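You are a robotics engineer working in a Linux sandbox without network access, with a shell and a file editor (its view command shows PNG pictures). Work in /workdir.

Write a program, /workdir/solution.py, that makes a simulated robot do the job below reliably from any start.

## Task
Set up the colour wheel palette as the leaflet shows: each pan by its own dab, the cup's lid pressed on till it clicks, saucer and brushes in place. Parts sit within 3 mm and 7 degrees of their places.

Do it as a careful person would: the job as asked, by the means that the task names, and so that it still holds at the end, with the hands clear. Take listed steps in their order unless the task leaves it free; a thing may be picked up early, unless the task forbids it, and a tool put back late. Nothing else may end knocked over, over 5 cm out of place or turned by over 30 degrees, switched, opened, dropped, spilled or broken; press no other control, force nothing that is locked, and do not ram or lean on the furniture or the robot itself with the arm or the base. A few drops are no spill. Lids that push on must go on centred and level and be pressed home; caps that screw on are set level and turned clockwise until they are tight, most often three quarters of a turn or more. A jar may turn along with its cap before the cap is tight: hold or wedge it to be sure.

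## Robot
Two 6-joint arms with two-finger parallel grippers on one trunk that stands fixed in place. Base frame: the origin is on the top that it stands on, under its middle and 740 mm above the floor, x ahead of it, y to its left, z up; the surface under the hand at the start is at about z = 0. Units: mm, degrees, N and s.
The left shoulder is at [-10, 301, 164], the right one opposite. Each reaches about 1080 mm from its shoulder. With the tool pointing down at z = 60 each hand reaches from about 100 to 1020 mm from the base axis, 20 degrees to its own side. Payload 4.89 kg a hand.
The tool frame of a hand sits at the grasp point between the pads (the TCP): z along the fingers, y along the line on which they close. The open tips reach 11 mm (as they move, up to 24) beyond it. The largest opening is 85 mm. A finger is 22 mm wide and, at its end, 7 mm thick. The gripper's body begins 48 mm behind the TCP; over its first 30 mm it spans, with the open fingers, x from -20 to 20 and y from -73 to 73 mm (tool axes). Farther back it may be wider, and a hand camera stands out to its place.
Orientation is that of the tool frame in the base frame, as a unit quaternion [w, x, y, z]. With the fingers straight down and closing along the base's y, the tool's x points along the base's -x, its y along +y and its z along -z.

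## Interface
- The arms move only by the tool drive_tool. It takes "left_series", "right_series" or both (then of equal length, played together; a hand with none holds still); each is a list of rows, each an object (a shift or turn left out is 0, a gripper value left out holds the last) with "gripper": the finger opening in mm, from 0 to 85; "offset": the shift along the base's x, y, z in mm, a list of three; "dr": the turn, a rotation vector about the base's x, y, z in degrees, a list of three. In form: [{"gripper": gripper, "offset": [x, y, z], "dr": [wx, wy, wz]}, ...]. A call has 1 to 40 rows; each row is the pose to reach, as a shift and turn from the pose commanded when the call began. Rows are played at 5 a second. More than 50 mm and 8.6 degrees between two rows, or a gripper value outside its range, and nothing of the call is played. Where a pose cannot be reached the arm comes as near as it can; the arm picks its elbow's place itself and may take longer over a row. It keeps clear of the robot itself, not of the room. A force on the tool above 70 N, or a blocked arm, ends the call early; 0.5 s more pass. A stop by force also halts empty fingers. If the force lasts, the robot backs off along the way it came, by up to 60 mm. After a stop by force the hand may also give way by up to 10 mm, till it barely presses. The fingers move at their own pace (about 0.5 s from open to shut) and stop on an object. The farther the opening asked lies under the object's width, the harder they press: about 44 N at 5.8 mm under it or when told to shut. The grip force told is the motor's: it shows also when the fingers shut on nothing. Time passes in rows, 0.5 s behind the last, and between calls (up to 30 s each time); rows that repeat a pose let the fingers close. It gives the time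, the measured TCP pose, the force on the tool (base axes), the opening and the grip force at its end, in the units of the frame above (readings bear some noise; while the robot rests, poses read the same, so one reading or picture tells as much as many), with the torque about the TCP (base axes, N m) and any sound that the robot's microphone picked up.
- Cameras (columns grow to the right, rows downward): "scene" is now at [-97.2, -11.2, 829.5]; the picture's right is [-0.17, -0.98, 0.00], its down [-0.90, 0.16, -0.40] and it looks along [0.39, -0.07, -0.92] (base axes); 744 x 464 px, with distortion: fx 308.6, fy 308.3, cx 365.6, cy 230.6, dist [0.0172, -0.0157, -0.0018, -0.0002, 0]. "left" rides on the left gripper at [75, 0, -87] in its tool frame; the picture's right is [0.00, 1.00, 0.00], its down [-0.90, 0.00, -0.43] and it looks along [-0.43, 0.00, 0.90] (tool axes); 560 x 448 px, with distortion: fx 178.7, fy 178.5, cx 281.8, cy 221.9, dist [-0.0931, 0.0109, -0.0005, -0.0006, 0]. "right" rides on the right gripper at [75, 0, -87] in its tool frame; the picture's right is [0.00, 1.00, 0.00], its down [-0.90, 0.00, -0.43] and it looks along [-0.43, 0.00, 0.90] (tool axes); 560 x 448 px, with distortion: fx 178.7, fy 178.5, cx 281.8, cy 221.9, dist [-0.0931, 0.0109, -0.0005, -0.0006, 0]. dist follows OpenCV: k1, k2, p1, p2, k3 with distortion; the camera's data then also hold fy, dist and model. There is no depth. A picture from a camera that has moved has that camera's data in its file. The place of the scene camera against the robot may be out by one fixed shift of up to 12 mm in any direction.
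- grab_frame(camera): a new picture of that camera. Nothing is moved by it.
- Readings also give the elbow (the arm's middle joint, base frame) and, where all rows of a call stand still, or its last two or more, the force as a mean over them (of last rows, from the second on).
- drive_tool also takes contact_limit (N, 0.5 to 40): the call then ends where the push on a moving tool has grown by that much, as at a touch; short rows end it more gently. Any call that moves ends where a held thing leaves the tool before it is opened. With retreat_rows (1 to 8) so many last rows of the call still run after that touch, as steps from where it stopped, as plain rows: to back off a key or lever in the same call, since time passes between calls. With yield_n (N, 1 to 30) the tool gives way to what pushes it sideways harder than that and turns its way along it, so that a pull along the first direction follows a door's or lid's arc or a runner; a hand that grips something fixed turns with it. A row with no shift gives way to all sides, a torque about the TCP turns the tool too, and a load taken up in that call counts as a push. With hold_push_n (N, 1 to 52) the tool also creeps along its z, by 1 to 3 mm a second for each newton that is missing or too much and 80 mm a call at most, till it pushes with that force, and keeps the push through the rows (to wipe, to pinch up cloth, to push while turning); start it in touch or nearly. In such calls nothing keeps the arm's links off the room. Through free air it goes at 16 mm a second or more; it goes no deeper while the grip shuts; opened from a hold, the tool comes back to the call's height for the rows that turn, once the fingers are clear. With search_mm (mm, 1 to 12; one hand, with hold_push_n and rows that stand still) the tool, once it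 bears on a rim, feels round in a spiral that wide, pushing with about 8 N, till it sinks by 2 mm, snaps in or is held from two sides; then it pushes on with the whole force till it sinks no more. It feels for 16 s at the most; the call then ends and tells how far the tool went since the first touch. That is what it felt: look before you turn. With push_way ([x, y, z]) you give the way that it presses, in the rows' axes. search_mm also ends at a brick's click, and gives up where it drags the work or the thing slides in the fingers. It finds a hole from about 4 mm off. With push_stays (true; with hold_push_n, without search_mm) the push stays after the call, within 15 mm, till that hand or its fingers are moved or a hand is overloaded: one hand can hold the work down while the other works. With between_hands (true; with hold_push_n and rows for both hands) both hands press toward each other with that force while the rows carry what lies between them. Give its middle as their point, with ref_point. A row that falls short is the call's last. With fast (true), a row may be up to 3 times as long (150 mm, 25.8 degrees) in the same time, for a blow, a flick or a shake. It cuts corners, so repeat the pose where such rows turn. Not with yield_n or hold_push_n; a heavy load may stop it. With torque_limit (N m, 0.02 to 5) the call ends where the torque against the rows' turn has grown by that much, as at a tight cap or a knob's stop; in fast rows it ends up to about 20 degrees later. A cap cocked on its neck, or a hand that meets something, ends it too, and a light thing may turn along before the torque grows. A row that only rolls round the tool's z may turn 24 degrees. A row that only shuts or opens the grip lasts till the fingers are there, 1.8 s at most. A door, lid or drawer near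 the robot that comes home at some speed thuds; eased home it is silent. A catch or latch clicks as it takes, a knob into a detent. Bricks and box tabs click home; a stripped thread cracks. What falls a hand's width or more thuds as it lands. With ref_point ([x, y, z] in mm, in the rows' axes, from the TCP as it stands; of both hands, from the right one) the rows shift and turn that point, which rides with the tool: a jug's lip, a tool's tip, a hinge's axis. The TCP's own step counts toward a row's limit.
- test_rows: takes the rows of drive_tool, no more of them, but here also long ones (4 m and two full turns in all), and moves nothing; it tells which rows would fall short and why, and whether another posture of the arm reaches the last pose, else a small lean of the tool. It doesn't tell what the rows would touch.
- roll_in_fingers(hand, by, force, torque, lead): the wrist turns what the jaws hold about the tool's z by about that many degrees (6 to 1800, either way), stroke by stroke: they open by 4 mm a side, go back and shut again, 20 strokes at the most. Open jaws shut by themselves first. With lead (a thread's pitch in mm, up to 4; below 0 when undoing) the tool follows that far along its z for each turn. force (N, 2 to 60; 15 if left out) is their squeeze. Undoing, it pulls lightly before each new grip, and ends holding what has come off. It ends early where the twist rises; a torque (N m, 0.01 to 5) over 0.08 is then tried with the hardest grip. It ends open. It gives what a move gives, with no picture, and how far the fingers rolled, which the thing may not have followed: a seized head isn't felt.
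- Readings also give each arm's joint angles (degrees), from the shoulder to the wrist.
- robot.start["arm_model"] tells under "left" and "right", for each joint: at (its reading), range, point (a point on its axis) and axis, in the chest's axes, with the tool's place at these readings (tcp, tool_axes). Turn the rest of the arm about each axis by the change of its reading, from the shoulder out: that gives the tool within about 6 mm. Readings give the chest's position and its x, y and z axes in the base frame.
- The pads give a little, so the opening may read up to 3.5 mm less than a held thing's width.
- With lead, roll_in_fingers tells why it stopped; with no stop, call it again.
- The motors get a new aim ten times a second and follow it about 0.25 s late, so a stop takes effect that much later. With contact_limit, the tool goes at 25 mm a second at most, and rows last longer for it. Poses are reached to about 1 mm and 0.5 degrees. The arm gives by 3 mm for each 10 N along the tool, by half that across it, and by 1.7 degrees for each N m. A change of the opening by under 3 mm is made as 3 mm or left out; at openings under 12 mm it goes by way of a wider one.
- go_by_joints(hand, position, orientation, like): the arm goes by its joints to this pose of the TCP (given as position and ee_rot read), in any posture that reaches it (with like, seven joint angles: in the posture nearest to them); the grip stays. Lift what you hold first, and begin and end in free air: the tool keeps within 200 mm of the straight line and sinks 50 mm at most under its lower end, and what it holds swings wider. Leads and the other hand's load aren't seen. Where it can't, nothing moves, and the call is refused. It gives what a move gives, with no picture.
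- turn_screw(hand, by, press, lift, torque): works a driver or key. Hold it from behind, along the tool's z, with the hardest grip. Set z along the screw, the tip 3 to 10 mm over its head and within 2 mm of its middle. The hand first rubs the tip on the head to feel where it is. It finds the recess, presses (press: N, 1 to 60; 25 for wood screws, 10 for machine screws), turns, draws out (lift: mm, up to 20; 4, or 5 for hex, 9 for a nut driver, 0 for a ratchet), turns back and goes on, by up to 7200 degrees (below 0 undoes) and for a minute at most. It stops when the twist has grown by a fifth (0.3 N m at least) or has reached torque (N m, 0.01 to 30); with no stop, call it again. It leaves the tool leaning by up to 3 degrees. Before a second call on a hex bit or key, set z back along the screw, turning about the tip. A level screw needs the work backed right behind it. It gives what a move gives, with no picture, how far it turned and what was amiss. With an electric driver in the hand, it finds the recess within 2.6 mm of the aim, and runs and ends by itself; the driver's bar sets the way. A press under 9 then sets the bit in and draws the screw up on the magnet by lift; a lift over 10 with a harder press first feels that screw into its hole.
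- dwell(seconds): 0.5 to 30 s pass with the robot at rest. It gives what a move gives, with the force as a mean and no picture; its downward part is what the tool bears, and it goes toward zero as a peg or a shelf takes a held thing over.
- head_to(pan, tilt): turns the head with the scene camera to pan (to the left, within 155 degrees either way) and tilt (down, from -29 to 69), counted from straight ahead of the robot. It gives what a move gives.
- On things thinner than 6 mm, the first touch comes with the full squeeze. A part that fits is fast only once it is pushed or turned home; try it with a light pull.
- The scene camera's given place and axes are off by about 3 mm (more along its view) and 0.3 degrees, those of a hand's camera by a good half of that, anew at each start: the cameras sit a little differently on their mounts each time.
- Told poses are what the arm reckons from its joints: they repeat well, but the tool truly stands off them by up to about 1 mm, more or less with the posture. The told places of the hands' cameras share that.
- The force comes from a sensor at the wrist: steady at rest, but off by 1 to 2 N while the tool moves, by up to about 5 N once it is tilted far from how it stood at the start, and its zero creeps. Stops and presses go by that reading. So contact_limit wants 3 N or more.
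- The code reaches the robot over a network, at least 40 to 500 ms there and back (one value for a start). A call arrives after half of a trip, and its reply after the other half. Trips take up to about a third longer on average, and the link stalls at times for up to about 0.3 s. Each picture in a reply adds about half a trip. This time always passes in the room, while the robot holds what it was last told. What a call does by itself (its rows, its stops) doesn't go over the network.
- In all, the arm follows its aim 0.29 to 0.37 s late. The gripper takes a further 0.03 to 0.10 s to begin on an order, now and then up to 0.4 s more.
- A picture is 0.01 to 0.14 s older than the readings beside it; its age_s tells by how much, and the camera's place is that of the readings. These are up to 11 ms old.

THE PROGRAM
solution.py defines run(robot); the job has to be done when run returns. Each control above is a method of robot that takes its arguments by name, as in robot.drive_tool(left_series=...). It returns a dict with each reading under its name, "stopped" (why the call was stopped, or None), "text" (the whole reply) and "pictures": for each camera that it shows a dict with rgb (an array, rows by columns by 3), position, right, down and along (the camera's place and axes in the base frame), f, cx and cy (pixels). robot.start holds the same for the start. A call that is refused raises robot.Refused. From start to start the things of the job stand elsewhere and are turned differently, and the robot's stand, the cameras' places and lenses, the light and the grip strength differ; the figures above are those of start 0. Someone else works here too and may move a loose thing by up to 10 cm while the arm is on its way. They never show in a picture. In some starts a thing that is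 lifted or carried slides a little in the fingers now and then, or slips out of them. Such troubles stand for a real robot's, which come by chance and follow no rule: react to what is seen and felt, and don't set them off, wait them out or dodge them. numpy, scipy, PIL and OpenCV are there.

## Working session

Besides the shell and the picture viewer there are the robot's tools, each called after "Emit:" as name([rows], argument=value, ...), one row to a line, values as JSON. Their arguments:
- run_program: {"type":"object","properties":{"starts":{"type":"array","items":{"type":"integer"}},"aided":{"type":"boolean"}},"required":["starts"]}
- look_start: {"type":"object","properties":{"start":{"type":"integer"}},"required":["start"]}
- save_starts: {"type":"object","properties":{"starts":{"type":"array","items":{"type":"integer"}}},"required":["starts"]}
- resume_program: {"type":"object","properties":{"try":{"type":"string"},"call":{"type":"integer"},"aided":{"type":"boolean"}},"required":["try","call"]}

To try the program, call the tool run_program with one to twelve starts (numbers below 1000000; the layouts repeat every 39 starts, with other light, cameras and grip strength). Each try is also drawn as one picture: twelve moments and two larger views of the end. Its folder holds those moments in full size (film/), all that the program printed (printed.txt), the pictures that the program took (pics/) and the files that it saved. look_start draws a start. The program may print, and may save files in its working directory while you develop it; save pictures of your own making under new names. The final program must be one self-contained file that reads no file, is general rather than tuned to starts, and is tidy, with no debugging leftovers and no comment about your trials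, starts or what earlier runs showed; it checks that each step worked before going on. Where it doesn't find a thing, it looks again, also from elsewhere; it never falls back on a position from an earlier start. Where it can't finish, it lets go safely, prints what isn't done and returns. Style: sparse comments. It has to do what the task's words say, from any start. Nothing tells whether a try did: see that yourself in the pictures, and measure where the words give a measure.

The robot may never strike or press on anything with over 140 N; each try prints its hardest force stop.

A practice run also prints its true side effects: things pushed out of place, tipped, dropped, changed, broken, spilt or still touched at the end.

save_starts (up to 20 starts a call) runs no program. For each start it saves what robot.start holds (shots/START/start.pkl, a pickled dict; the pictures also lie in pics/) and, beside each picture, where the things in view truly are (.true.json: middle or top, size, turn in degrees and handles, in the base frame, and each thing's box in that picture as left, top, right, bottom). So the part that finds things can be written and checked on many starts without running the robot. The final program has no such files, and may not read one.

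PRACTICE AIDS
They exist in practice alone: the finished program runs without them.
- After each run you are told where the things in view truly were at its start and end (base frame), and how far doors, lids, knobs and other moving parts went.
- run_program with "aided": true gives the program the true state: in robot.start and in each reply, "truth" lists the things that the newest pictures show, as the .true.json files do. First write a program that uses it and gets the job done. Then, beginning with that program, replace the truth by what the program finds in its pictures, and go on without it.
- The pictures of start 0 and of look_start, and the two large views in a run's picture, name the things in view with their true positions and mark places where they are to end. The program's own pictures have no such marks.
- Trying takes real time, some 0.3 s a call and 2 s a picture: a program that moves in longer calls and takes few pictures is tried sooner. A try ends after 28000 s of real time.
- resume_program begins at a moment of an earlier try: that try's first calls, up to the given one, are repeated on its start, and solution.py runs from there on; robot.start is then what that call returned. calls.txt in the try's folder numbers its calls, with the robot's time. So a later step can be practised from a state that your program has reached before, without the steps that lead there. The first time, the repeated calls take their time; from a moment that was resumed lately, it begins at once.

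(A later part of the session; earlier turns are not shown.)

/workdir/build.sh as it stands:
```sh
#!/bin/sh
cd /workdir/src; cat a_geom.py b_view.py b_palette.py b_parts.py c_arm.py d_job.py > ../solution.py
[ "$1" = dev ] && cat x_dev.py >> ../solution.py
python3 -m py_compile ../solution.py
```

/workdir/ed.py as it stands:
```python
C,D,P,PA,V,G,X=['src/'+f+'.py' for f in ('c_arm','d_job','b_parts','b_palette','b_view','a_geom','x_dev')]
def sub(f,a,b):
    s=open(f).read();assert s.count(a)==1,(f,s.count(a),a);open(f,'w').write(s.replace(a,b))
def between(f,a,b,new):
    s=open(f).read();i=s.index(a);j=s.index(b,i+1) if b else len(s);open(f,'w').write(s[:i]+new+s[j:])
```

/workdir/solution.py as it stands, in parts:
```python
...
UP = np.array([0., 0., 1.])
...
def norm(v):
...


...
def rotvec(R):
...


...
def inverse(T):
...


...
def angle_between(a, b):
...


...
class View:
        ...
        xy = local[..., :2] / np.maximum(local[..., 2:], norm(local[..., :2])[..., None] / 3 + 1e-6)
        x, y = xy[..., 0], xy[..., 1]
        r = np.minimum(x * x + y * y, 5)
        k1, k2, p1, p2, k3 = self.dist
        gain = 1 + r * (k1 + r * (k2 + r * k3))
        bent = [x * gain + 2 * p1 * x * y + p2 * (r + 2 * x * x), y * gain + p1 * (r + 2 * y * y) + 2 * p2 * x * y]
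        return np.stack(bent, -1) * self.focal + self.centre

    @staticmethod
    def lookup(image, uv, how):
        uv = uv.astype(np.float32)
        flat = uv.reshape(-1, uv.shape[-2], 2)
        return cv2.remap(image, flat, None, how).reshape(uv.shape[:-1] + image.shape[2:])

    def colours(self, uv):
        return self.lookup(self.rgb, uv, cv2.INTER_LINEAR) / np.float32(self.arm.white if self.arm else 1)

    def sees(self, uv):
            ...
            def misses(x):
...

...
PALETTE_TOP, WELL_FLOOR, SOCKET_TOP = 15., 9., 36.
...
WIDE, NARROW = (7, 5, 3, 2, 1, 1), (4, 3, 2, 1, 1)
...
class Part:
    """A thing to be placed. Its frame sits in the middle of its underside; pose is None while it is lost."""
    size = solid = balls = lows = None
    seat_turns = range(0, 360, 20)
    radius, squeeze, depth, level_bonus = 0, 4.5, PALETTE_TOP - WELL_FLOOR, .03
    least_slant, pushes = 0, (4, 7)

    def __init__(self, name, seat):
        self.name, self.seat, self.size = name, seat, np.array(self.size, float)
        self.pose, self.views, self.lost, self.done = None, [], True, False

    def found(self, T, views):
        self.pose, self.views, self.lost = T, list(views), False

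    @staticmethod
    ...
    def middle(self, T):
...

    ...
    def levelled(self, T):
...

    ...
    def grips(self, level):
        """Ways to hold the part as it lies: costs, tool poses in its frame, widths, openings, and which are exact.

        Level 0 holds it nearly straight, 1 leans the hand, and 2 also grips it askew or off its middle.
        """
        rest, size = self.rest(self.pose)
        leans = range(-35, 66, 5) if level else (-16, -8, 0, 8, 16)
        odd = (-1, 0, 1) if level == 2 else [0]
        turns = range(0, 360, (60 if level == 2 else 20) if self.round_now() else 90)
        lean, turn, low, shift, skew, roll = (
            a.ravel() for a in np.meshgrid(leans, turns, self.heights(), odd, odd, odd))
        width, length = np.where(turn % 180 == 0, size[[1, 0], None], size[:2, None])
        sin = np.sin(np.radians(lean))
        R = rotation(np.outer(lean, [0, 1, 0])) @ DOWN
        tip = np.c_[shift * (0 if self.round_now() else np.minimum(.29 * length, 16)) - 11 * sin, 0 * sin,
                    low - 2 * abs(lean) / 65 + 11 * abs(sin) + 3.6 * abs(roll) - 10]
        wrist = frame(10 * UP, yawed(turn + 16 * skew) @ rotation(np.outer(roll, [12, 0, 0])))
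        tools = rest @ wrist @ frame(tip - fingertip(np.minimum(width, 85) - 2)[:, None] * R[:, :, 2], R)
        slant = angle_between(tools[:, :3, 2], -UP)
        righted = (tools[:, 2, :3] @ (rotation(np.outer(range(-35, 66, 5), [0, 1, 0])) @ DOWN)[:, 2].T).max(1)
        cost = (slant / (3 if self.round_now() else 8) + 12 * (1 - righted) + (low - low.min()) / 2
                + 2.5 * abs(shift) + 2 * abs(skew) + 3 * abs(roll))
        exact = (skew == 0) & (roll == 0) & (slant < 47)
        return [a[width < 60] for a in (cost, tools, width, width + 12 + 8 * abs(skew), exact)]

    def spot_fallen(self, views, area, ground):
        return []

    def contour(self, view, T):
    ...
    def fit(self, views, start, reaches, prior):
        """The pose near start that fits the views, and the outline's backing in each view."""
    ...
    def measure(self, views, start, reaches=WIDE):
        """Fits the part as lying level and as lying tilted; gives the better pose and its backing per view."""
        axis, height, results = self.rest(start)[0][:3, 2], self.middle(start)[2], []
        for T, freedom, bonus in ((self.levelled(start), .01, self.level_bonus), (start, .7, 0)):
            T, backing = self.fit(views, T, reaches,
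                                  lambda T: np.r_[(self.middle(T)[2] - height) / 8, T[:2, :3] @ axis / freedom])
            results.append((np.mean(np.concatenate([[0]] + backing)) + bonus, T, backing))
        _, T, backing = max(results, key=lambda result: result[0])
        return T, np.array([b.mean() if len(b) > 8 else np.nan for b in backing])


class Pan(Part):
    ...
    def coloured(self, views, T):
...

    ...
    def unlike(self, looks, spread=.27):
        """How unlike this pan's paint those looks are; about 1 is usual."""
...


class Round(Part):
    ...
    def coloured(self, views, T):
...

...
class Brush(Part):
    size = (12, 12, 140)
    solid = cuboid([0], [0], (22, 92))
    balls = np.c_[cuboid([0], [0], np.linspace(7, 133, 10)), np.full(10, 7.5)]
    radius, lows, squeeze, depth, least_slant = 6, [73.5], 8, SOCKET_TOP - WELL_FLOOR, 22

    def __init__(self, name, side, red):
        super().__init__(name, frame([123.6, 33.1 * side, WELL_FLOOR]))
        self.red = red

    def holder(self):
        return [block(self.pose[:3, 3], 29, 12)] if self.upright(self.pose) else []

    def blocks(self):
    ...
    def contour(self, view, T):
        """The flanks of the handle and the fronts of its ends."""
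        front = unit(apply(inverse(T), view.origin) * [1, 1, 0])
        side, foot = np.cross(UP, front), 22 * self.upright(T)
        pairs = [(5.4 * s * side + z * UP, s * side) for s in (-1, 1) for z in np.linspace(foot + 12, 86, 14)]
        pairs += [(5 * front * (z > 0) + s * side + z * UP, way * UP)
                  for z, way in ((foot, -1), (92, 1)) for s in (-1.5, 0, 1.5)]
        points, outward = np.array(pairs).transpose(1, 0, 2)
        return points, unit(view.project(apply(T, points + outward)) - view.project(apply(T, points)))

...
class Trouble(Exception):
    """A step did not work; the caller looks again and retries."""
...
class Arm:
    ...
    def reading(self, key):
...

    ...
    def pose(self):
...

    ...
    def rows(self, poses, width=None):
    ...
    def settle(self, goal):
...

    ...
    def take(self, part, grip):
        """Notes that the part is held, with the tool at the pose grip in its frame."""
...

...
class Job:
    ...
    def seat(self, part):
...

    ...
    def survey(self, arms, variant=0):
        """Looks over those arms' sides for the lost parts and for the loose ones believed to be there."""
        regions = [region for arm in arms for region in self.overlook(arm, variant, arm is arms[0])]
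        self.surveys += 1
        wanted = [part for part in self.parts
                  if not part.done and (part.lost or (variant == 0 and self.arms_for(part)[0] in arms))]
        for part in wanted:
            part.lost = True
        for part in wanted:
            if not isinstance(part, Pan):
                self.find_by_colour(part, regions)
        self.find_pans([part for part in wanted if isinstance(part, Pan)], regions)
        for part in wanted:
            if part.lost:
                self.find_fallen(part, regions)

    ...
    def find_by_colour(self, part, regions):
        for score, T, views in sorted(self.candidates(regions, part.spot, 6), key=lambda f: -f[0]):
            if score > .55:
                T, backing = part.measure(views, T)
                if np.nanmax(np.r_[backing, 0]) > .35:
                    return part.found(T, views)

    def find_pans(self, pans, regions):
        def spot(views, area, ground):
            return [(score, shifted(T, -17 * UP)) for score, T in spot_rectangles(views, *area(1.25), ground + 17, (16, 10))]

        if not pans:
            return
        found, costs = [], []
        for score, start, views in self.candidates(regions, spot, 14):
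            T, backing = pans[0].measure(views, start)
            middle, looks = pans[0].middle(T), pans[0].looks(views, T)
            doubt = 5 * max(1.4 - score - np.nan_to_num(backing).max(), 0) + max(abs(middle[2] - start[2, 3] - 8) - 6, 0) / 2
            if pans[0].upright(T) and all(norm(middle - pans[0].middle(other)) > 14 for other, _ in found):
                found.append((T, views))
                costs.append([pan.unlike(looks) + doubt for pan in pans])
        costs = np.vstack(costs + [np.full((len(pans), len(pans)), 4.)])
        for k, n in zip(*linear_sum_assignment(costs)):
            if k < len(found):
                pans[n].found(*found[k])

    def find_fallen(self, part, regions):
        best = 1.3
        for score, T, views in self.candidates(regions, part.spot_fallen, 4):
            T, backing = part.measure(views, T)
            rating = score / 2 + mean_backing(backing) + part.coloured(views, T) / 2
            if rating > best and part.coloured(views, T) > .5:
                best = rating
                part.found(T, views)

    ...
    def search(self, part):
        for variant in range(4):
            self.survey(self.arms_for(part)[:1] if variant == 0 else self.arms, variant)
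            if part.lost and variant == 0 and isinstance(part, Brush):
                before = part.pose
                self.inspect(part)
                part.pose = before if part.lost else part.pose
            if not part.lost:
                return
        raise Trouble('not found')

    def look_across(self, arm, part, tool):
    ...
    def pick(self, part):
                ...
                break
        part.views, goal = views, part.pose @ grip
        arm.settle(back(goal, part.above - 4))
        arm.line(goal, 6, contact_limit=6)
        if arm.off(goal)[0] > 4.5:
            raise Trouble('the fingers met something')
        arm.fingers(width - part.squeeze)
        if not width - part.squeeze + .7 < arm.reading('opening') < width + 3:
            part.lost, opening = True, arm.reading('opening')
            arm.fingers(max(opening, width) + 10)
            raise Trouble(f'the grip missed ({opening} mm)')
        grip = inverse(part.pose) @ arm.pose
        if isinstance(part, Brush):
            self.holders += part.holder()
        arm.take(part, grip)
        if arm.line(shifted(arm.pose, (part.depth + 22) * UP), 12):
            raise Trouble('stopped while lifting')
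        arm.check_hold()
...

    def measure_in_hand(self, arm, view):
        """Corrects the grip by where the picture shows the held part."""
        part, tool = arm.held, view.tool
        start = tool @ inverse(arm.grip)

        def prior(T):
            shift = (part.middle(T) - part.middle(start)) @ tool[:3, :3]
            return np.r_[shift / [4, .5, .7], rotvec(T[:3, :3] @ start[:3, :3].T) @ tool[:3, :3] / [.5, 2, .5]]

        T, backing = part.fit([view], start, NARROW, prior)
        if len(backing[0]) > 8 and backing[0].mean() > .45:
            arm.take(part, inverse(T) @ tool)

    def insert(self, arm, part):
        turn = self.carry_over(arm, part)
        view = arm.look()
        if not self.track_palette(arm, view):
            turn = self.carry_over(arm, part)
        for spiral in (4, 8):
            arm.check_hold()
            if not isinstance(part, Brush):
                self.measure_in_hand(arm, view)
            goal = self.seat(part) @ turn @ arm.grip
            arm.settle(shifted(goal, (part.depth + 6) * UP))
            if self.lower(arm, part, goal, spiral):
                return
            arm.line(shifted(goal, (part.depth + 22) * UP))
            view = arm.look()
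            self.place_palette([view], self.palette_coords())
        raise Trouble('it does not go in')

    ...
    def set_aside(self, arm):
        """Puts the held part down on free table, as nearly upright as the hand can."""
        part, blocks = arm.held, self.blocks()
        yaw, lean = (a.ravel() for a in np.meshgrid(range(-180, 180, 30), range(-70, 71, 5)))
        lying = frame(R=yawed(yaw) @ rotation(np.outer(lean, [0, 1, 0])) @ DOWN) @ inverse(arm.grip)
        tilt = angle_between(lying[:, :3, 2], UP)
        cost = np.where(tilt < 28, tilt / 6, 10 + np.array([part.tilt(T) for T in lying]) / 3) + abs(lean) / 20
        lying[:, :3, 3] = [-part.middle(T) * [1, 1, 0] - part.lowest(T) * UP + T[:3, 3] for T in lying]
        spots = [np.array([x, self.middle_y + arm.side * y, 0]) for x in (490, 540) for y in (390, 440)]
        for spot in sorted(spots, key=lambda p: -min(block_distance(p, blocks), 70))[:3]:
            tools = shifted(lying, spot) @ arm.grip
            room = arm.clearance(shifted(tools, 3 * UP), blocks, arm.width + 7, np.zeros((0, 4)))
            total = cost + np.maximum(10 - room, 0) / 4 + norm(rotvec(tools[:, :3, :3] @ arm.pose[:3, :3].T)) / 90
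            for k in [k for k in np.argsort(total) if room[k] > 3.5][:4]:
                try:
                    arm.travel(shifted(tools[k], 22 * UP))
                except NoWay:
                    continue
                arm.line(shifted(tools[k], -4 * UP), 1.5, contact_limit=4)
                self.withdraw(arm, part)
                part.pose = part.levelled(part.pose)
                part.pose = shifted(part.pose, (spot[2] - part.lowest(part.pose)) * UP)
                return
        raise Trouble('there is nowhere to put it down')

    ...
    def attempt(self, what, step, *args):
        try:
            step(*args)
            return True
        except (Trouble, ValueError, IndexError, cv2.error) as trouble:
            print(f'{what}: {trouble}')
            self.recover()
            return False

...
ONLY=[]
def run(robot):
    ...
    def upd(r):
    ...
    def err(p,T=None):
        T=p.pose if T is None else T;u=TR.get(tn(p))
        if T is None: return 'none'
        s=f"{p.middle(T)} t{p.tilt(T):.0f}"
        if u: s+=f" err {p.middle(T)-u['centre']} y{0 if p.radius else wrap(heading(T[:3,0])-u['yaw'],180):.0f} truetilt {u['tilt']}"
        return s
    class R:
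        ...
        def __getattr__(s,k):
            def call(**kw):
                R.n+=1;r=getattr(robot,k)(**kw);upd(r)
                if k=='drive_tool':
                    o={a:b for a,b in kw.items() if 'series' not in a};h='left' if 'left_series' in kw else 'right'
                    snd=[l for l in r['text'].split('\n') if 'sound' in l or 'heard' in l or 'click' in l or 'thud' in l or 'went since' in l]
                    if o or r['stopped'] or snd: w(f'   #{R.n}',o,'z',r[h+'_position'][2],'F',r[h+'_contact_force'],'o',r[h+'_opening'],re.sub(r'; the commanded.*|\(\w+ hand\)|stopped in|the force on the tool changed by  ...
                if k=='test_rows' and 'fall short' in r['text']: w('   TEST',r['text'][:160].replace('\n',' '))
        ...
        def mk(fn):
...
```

View /workdir/tmp/a.png

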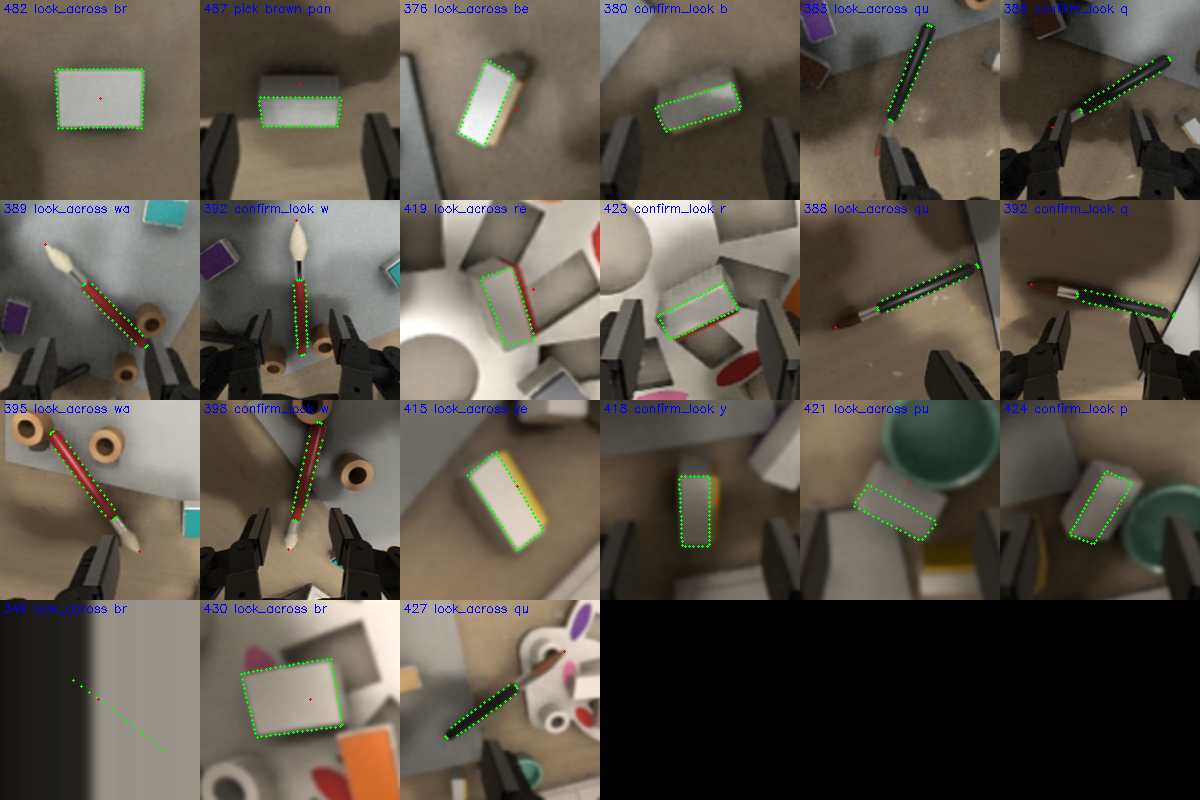

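```bash
cd /workdir && python3 - <<'EOF'
from ed import *
sub(P,"        self.pose, self.views, self.lost, self.done = None, [], True, False\n","        self.pose, self.views, self.lost, self.done = None, [], True, False\n        self.misses = []\n")
sub(P,"    @staticmethod\n    def upright(T):",'''    def missed(self):
        self.lost = True
        self.misses.append(self.middle(self.pose)[:2])

    def doubted(self, T):
        """Whether the part was believed to be there twice before, and was not."""
        return sum(norm(self.middle(T)[:2] - miss) < 16 for miss in self.misses) > 1

    @staticmethod
    def upright(T):''')
sub(P,"        cost = (slant / (3","        askew = (1 - abs(tools[:, self.roll_axis, 1])) * (not self.upright(self.pose))\n        cost = (5 * askew + slant / (3")
sub(P,"    least_slant, pushes = 0, (4, 7)\n","    least_slant, pushes, roll_axis = 0, (4, 7), 0\n")
sub(P,"    radius, lows, squeeze, depth, least_slant = 6, [73.5], 8, SOCKET_TOP - WELL_FLOOR, 22\n","    radius, lows, squeeze, depth = 6, [73.5], 8, SOCKET_TOP - WELL_FLOOR\n    least_slant, roll_axis = 22, 1\n")
sub(P,"(self.levelled(start), .01, self.level_bonus), (start, .7, 0)):","(self.levelled(start), .01, level_bonus), (start, .7, 0)):")
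sub(P,"        for T, freedom, bonus in","        level_bonus = self.level_bonus if self.upright(start) else .1\n        for T, freedom, bonus in")
sub(P,"    def spot_fallen(self, views, area, ground):\n        return []\n",'''    def awkward(self, T):
        """The cost of being put down in that attitude."""
        tilt = angle_between(T[:3, 2], UP)
        return tilt / 6 if tilt < 28 else 10 + self.tilt(T) / 3 + tilt / 15

    def spot_fallen(self, views, area, ground):
        return []
''')
sub(P,"    def holder(self):","    def awkward(self, T):\n        return abs(angle_between(T[:3, 2], UP) - 90) / 3\n\n    def hidden(self, T):\n        \"\"\"How much of the foot is inside a holder.\"\"\"\n        return 22 * (self.upright(T) and T[2, 3] < 20)\n\n    def holder(self):")
sub(P,"np.cross(UP, front), 22 * self.upright(T)","np.cross(UP, front), self.hidden(T)")
sub(D,"""        tilt = angle_between(lying[:, :3, 2], UP)
        cost = np.where(tilt < 28, tilt / 6, 10 + np.array([part.tilt(T) for T in lying]) / 3) + abs(lean) / 20
""","""        cost = np.array([part.awkward(T) for T in lying]) + abs(lean) / 20
""")
sub(D,"""            part.lost = True
            raise Trouble('it is not where it was')""","""            part.missed()
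            raise Trouble('it is not where it was')""")
sub(D,"""            part.lost, opening = True, arm.reading('opening')
""","""            opening = arm.reading('opening')
            part.missed()
""")
sub(D,"                if np.nanmax(np.r_[backing, 0]) > .35:","                if np.nanmax(np.r_[backing, 0]) > .35 and part.coloured(views, T) > .45 and not part.doubted(T):")
sub(D,"costs.append([pan.unlike(looks) + doubt for pan in pans])","costs.append([pan.unlike(looks) + doubt + 9 * pan.doubted(T) for pan in pans])")
sub(D,"part.coloured(views, T) > .5:\n                best","part.coloured(views, T) > .5 and not part.doubted(T):\n                best")
sub(D,"""            if not part.lost:
                return
        raise Trouble('not found')""","""            if not part.lost:
                return
            part.misses = part.misses[:len(part.misses) * (variant == 0)]
        raise Trouble('not found')""")
between(D,"    def measure_in_hand(","    def insert(",'''    def measure_in_hand(self, arm, view):
        """Corrects the grip by where the picture shows the held part."""
        part, tool = arm.held, view.tool
        start = tool @ inverse(arm.grip)
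        play, swivel, reaches = [4, .5, .7], [.5, 2, .5], NARROW
        if isinstance(part, Brush):
            if angle_between(start[:3, 2], -tool[:3, 2]) < 24:
                return
            play, swivel, reaches = [.3, .3, .3], [.5, 8, .5], (10, *WIDE)

        def prior(T):
            shift = (part.middle(T) - part.middle(start)) @ tool[:3, :3]
            return np.r_[shift / play, rotvec(T[:3, :3] @ start[:3, :3].T) @ tool[:3, :3] / swivel]

        T, backing = part.fit([view], start, reaches, prior)
        if len(backing[0]) > 8 and backing[0].mean() > .45:
            arm.take(part, inverse(T) @ tool)

''')
sub(D,"            if not isinstance(part, Brush):\n                self.measure_in_hand(arm, view)\n","            self.measure_in_hand(arm, view)\n")
sub(D,"""            goal = self.seat(part) @ turn @ arm.grip
            arm.settle(""","""            goal = self.seat(part) @ turn @ arm.grip
            arm.settle(""")
sub(X,"ONLY=[]","ONLY=[];DROP={}")
sub(X,"                R.n+=1;r=getattr(robot,k)(**kw);upd(r)\n","""                R.n+=1;arm=next((a for a in J[0].arms if a.held),None) if J else None
                if k=='drive_tool' and arm and len(kw)==1 and DROP.get(arm.held.name) and TAG[-1].startswith('insert') and len(kw[arm.name+'_series'])>3:
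                    lean,frac=DROP[arm.held.name].pop(0);key=arm.name+'_series';rows=kw[key]
                    r=robot.drive_tool(**{key:rows[:max(int(len(rows)*frac),1)]});J[0].state=r
                    if lean: robot.drive_tool(**{key:[{'offset':[0,0,4.*i],'dr':(arm.pose[:3,1]*lean*i/10).tolist()} for i in range(1,11)]})
                    robot.drive_tool(**{key:[{'gripper':arm.asked+25}]*5});r=robot.drive_tool(**{key:[{'gripper':arm.asked}]*2});r['stopped']='DROPPED'
                else: r=getattr(robot,k)(**kw)
                upd(r)
""")
sub(X,"        s=f\"{p.middle(T)} t{p.tilt(T):.0f}\"","        s=f\"{p.middle(T)} t{angle_between(T[:3,2],UP):.0f}\"")
EOF
cat > mk.sh <<'EOF'
#!/bin/sh
# mk.sh ONLY DROP
cd /workdir; ./build.sh dev; python3 - "$1" "$2" <<'E'
import sys
s=open('solution.py').read().replace("ONLY=[];DROP={}",f"ONLY={sys.argv[1] or '[]'};DROP={sys.argv[2] or '{}'}").replace("print(f'{what}: {trouble}')","print(f'{what}: {str(trouble)[:32]}')")
open('solution.py','w').write(s)
E
python3 -m py_compile solution.py
EOF
chmod +x mk.sh; ./mk.sh "['red pan','teal pan','blue pan','quill brush','wash brush']" "{'blue pan':[(-70,.3)],'quill brush':[(0,.3)],'wash brush':[(0,.7)]}"
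```

```text
(no output)
```

Emit:
run_program(starts=[7,19,13,10], aided=true)

```text
start 7: the program ran to its end; ended at 756 s after 651 calls; force stops 0; side effects: none; picture: runs/017_start7/film.png
truly, at the start (base frame, mm): colour wheel palette middle [302.0, -20.0, 18.0], turned -90.0 degrees; blue paint pan middle [207.0, 335.0, 14.0], turned 178.0 degrees; orange paint pan middle [247.0, 283.0, 14.0], turned 2.0 degrees; black paint pan middle [214.0, 223.0, 14.0], turned 9.0 degrees; green paint pan middle [292.0, 401.0, 12.0], turned -124.0 degrees; pink paint pan middle [332.0, 275.0, 14.0], turned 74.0 degrees; grey paint pan middle [284.0, 219.0, 14.0], turned 0.0 degrees; red paint pan middle [217.0, -252.0, 14.0], turned 1.0 degrees; teal paint pan middle [168.0, -334.0, 11.0], turned 89.0 degrees; brown paint pan middle [216.0, -419.0, 14.0], turned 19.0 degrees; yellow paint pan middle [308.0, -246.0, 14.0], turned 67.0 degrees; purple paint pan middle [240.0, -316.0, 14.0], turned 25.0 degrees; beige paint pan middle [287.0, -388.0, 14.0], turned 11.0 degrees; wash brush middle [362.0, -332.0, 76.0], turned -90.0 degrees; quill brush middle [362.0, -394.0, 76.0], turned -90.0 degrees; water cup middle [369.0, 184.0, 28.0], turned -57.0 degrees
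truly, at the end (base frame, mm): colour wheel palette middle [302.0, -20.0, 18.0], turned -90.0 degrees; blue paint pan middle [240.0, -68.0, 17.0], turned -149.0 degrees; orange paint pan middle [247.0, 283.0, 14.0], turned 2.0 degrees; black paint pan middle [214.0, 224.0, 14.0], turned 9.0 degrees; green paint pan middle [292.0, 401.0, 12.0], turned -124.0 degrees; pink paint pan middle [332.0, 275.0, 14.0], turned 74.0 degrees; grey paint pan middle [284.0, 219.0, 14.0], turned 0.0 degrees; red paint pan middle [338.0, -94.0, 17.0], turned 120.0 degrees; teal paint pan middle [230.0, -32.0, 17.0], turned 0.0 degrees; brown paint pan middle [205.0, -425.0, 14.0], turned 17.0 degrees; yellow paint pan middle [304.0, -248.0, 14.0], turned 68.0 degrees; purple paint pan middle [232.0, -320.0, 14.0], turned 26.0 degrees; beige paint pan middle [275.0, -394.0, 14.0], turned 11.0 degrees; wash brush middle [335.0, -155.0, 79.0], turned -88.0 degrees; quill brush middle [269.0, -155.0, 79.0], turned -105.0 degrees; water cup middle [369.0, 184.0, 28.0], turned -57.0 degrees
blue pan: stopped on the way: DROPPED
teal pan: it is not where it was
quill brush: stopped on the way: DROPPED
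wash brush: stopped on the way: DROPPED
Not done: orange pan, yellow pan, purple pan, pink pan, beige pan, green pan, grey pan, black pan, brown pan, lid, saucer

start 19: the program ran to its end; ended at 717 s after 678 calls; force stops 2, the hardest at 86 N; side effects: none; picture: runs/017_start19/film.png
truly, at the start (base frame, mm): colour wheel palette middle [233.0, -28.0, 18.0], turned 4.0 degrees; blue paint pan middle [211.0, 273.0, 14.0], turned 33.0 degrees; orange paint pan middle [171.0, 225.0, 11.0], turned -96.0 degrees; black paint pan middle [175.0, 167.0, 13.0], turned -145.0 degrees; green paint pan middle [299.0, 286.0, 14.0], turned 155.0 degrees; pink paint pan middle [269.0, 216.0, 14.0], turned -80.0 degrees; grey paint pan middle [287.0, 162.0, 14.0], turned 4.0 degrees; red paint pan middle [166.0, -279.0, 11.0], turned 86.0 degrees; teal paint pan middle [197.0, -382.0, 14.0], turned -24.0 degrees; brown paint pan middle [220.0, -471.0, 14.0], turned 66.0 degrees; yellow paint pan middle [283.0, -270.0, 14.0], turned 44.0 degrees; purple paint pan middle [278.0, -353.0, 14.0], turned 147.0 degrees; beige paint pan middle [388.0, -487.0, 11.0], turned -19.0 degrees; wash brush middle [362.0, -382.0, 76.0], turned -90.0 degrees; quill brush middle [362.0, -444.0, 76.0], turned -90.0 degrees; water cup middle [362.0, 162.0, 28.0], turned -90.0 degrees
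truly, at the end (base frame, mm): colour wheel palette middle [233.0, -28.0, 18.0], turned 4.0 degrees; blue paint pan middle [285.0, -87.0, 17.0], turned -56.0 degrees; orange paint pan middle [171.0, 225.0, 11.0], turned -96.0 degrees; black paint pan middle [175.0, 167.0, 13.0], turned -145.0 degrees; green paint pan middle [299.0, 286.0, 14.0], turned 155.0 degrees; pink paint pan middle [269.0, 216.0, 14.0], turned -80.0 degrees; grey paint pan middle [287.0, 162.0, 14.0], turned 4.0 degrees; red paint pan middle [305.0, 13.0, 17.0], turned 34.0 degrees; teal paint pan middle [250.0, -98.0, 17.0], turned 93.0 degrees; brown paint pan middle [220.0, -471.0, 14.0], turned 66.0 degrees; yellow paint pan middle [283.0, -270.0, 14.0], turned 44.0 degrees; purple paint pan middle [278.0, -353.0, 14.0], turned 147.0 degrees; beige paint pan middle [388.0, -487.0, 11.0], turned -19.0 degrees; wash brush middle [366.0, 15.0, 79.0], turned -89.0 degrees; quill brush middle [370.0, -52.0, 79.0], turned -33.0 degrees; water cup middle [362.0, 162.0, 28.0], turned -90.0 degrees
red pan: the fingers met something
blue pan: stopped on the way: DROPPED
quill brush: stopped on the way: DROPPED
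wash brush: stopped on the way: DROPPED
wash brush: not found
Not done: orange pan, yellow pan, purple pan, pink pan, beige pan, green pan, grey pan, black pan, brown pan, lid, saucer

start 13: the program ran to its end; ended at 794 s after 514 calls; force stops 0; side effects: none; picture: runs/017_start13/film.png
truly, at the start (base frame, mm): colour wheel palette middle [309.0, -22.0, 18.0], turned -95.0 degrees; orange paint pan middle [187.0, 299.0, 14.0], turned -69.0 degrees; black paint pan middle [221.0, 213.0, 14.0], turned 13.0 degrees; green paint pan middle [298.0, 367.0, 14.0], turned 112.0 degrees; pink paint pan middle [290.0, 282.0, 14.0], turned 0.0 degrees; grey paint pan middle [294.0, 184.0, 14.0], turned -19.0 degrees; red paint pan middle [234.0, -246.0, 14.0], turned -139.0 degrees; teal paint pan middle [233.0, -308.0, 14.0], turned -10.0 degrees; brown paint pan middle [226.0, -398.0, 14.0], turned 130.0 degrees; yellow paint pan middle [287.0, -252.0, 14.0], turned -8.0 degrees; purple paint pan middle [307.0, -343.0, 14.0], turned -122.0 degrees; beige paint pan middle [334.0, -438.0, 12.0], turned 130.0 degrees; wash brush middle [362.0, -332.0, 76.0], turned -90.0 degrees; quill brush middle [362.0, -394.0, 76.0], turned -90.0 degrees; water cup middle [366.0, 215.0, 28.0], turned -89.0 degrees; glazed saucer middle [349.0, -280.0, 15.0], turned 96.0 degrees
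truly, at the end (base frame, mm): colour wheel palette middle [309.0, -22.0, 18.0], turned -95.0 degrees; orange paint pan middle [187.0, 299.0, 14.0], turned -69.0 degrees; black paint pan middle [221.0, 213.0, 14.0], turned 13.0 degrees; green paint pan middle [298.0, 367.0, 14.0], turned 112.0 degrees; pink paint pan middle [290.0, 282.0, 14.0], turned 0.0 degrees; grey paint pan middle [294.0, 184.0, 14.0], turned -19.0 degrees; red paint pan middle [339.0, -99.0, 17.0], turned -65.0 degrees; teal paint pan middle [237.0, -27.0, 17.0], turned -5.0 degrees; brown paint pan middle [226.0, -398.0, 14.0], turned 130.0 degrees; yellow paint pan middle [287.0, -252.0, 14.0], turned -8.0 degrees; purple paint pan middle [307.0, -343.0, 14.0], turned -122.0 degrees; beige paint pan middle [334.0, -438.0, 12.0], turned 131.0 degrees; wash brush middle [330.0, -160.0, 79.0], turned -96.0 degrees; quill brush middle [264.0, -154.0, 79.0], turned -71.0 degrees; water cup middle [366.0, 215.0, 28.0], turned -89.0 degrees; glazed saucer middle [349.0, -280.0, 15.0], turned 96.0 degrees
blue pan: no grip can be reached
blue pan: no grip can be reached
blue pan: no grip can be reached
blue pan: no grip can be reached
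blue pan: no grip can be reached
blue pan: no grip can be reached
quill brush: stopped on the way: DROPPED
wash brush: stopped on the way: DROPPED
blue pan: no grip can be reached
blue pan: no grip can be reached
blue pan: no grip can be reached
blue pan: no grip can be reached
blue pan: no grip can be reached
blue pan: no grip can be reached
blue pan: no grip can be reached
blue pan: no grip can be reached
blue pan: no grip can be reached
blue pan: no grip can be reached
blue pan: no grip can be reached
blue pan: no grip can be reached
Not done: orange pan, yellow pan, blue pan, purple pan, pink pan, beige pan, green pan, grey pan, black pan, brown pan, lid, saucer

start 10: the program ran to its end; ended at 1750 s after 1087 calls; force stops 0; side effects: none; picture: runs/017_start10/film.png
truly, at the start (base frame, mm): colour wheel palette middle [318.0, -27.0, 18.0], turned -89.0 degrees; blue paint pan middle [226.0, 383.0, 14.0], turned -165.0 degrees; orange paint pan middle [237.0, 289.0, 14.0], turned -164.0 degrees; black paint pan middle [215.0, 219.0, 14.0], turned 8.0 degrees; green paint pan middle [278.0, 366.0, 14.0], turned -149.0 degrees; pink paint pan middle [349.0, 328.0, 14.0], turned 173.0 degrees; grey paint pan middle [328.0, 245.0, 14.0], turned 33.0 degrees; red paint pan middle [214.0, -224.0, 14.0], turned -173.0 degrees; teal paint pan middle [172.0, -350.0, 11.0], turned -100.0 degrees; brown paint pan middle [214.0, -420.0, 14.0], turned 89.0 degrees; yellow paint pan middle [310.0, -237.0, 14.0], turned 93.0 degrees; purple paint pan middle [307.0, -298.0, 14.0], turned -148.0 degrees; beige paint pan middle [288.0, -417.0, 14.0], turned -142.0 degrees; wash brush middle [362.0, -332.0, 76.0], turned -90.0 degrees; quill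 brush middle [362.0, -394.0, 76.0], turned -90.0 degrees; water cup middle [415.0, 257.0, 26.0], turned -4.0 degrees
truly, at the end (base frame, mm): colour wheel palette middle [318.0, -27.0, 18.0], turned -89.0 degrees; blue paint pan middle [47.0, 312.0, 11.0], turned -166.0 degrees; orange paint pan middle [237.0, 289.0, 14.0], turned -164.0 degrees; black paint pan middle [215.0, 219.0, 14.0], turned 8.0 degrees; green paint pan middle [278.0, 366.0, 14.0], turned -149.0 degrees; pink paint pan middle [349.0, 328.0, 14.0], turned 173.0 degrees; grey paint pan middle [328.0, 245.0, 14.0], turned 33.0 degrees; red paint pan middle [354.0, -100.0, 17.0], turned -59.0 degrees; teal paint pan middle [246.0, -39.0, 17.0], turned -179.0 degrees; brown paint pan middle [214.0, -420.0, 14.0], turned 89.0 degrees; yellow paint pan middle [310.0, -237.0, 14.0], turned 93.0 degrees; purple paint pan middle [307.0, -298.0, 14.0], turned -148.0 degrees; beige paint pan middle [288.0, -417.0, 14.0], turned -142.0 degrees; wash brush middle [352.0, -161.0, 79.0], turned -80.0 degrees; quill brush middle [287.0, -162.0, 79.0], turned -49.0 degrees; water cup middle [415.0, 257.0, 26.0], turned -4.0 degrees
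blue pan: stopped on the way: DROPPED
blue pan: it is not where it was
blue pan: it is not where it was
blue pan: not found
blue pan: not found
blue pan: it is not where it was
quill brush: stopped on the way: DROPPED
wash brush: stopped on the way: DROPPED
blue pan: not found
blue pan: not found
blue pan: not found
blue pan: no grip can be reached
blue pan: no grip can be reached
blue pan: no grip can be reached
blue pan: no grip can be reached
blue pan: no grip can be reached
blue pan: no grip can be reached
blue pan: no grip can be reached
blue pan: no grip can be reached
blue pan: no grip can be reached
Not done: orange pan, yellow pan, blue pan, purple pan, pink pan, beige pan, green pan, grey pan, black pan, brown pan, lid, saucer
```

```bash
cd /workdir; ls; wc -l src/*; cat build.sh mk.sh lg.sh ed.py; ls runs | tail -20
```

```text
__pycache__
an_reach.py
base.py
build.sh
cam.py
dev.py
ds.py
ed.py
fit0.py
fit_reach.py
fit_reach2.py
kin0.py
lg.sh
lib.py
mk.sh
mont.py
pics
runs
shots
solution.py
src
start0
t1.py
t2.py
t_br.py
t_br2.py
t_col.py
t_colfit.py
t_colplot.py
t_colstat.py
t_dim.py
t_fall.py
t_feas.py
t_feas2.py
t_fit.py
t_fit2.py
t_fit3.py
t_id.py
t_lid.py
t_pal.py
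t_pan.py
t_pan2.py
t_pan3.py
t_pan4.py
t_round.py
t_show.py
t_show2.py
t_side.py
t_spot.py
tmp
tr.py
v1.py
v2.py
  152 src/a_geom.py
   77 src/b_palette.py
  464 src/b_parts.py
  157 src/b_view.py
  206 src/c_arm.py
  571 src/d_job.py
   82 src/x_collect.py
   94 src/x_dev.py
   45 src/x_drop.py
 1848 total
#!/bin/sh
cd /workdir/src; cat a_geom.py b_view.py b_palette.py b_parts.py c_arm.py d_job.py > ../solution.py
[ "$1" = dev ] && cat x_dev.py >> ../solution.py
python3 -m py_compile ../solution.py
#!/bin/sh
# mk.sh ONLY DROP
cd /workdir; ./build.sh dev; python3 - "$1" "$2" <<'E'
import sys
s=open('solution.py').read().replace("ONLY=[];DROP={}",f"ONLY={sys.argv[1] or '[]'};DROP={sys.argv[2] or '{}'}").replace("print(f'{what}: {trouble}')","print(f'{what}: {str(trouble)[:32]}')")
open('solution.py','w').write(s)
E
python3 -m py_compile solution.py
#!/bin/sh
sed -n "$2" /workdir/runs/$1/log.txt | sed 's/stopped in row \([0-9]*\) ([a-z]* hand): the force on the tool changed.*\(\[[^[]*\]\)$/STOP\1 \2/; s/, .push_way.: \[0, 0, -1\]//; s/the [a-z]* tool went since the first touch/went/; s/ None \[\]//' | cut -c1-${3:-190}
C,D,P,PA,V,G,X=['src/'+f+'.py' for f in ('c_arm','d_job','b_parts','b_palette','b_view','a_geom','x_dev')]
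def sub(f,a,b):
    s=open(f).read();assert s.count(a)==1,(f,s.count(a),a);open(f,'w').write(s.replace(a,b))
def between(f,a,b,new):
    s=open(f).read();i=s.index(a);j=s.index(b,i+1) if b else len(s);open(f,'w').write(s[:i]+new+s[j:])
012_start3
012_start4
013_start23
013_start3
013_start4
014_start3
015_start0
015_start19
015_start29
015_start6
015_start7
015_start8
016_start11
016_start13
016_start2
016_start5
017_start10
017_start13
017_start19
017_start7
```

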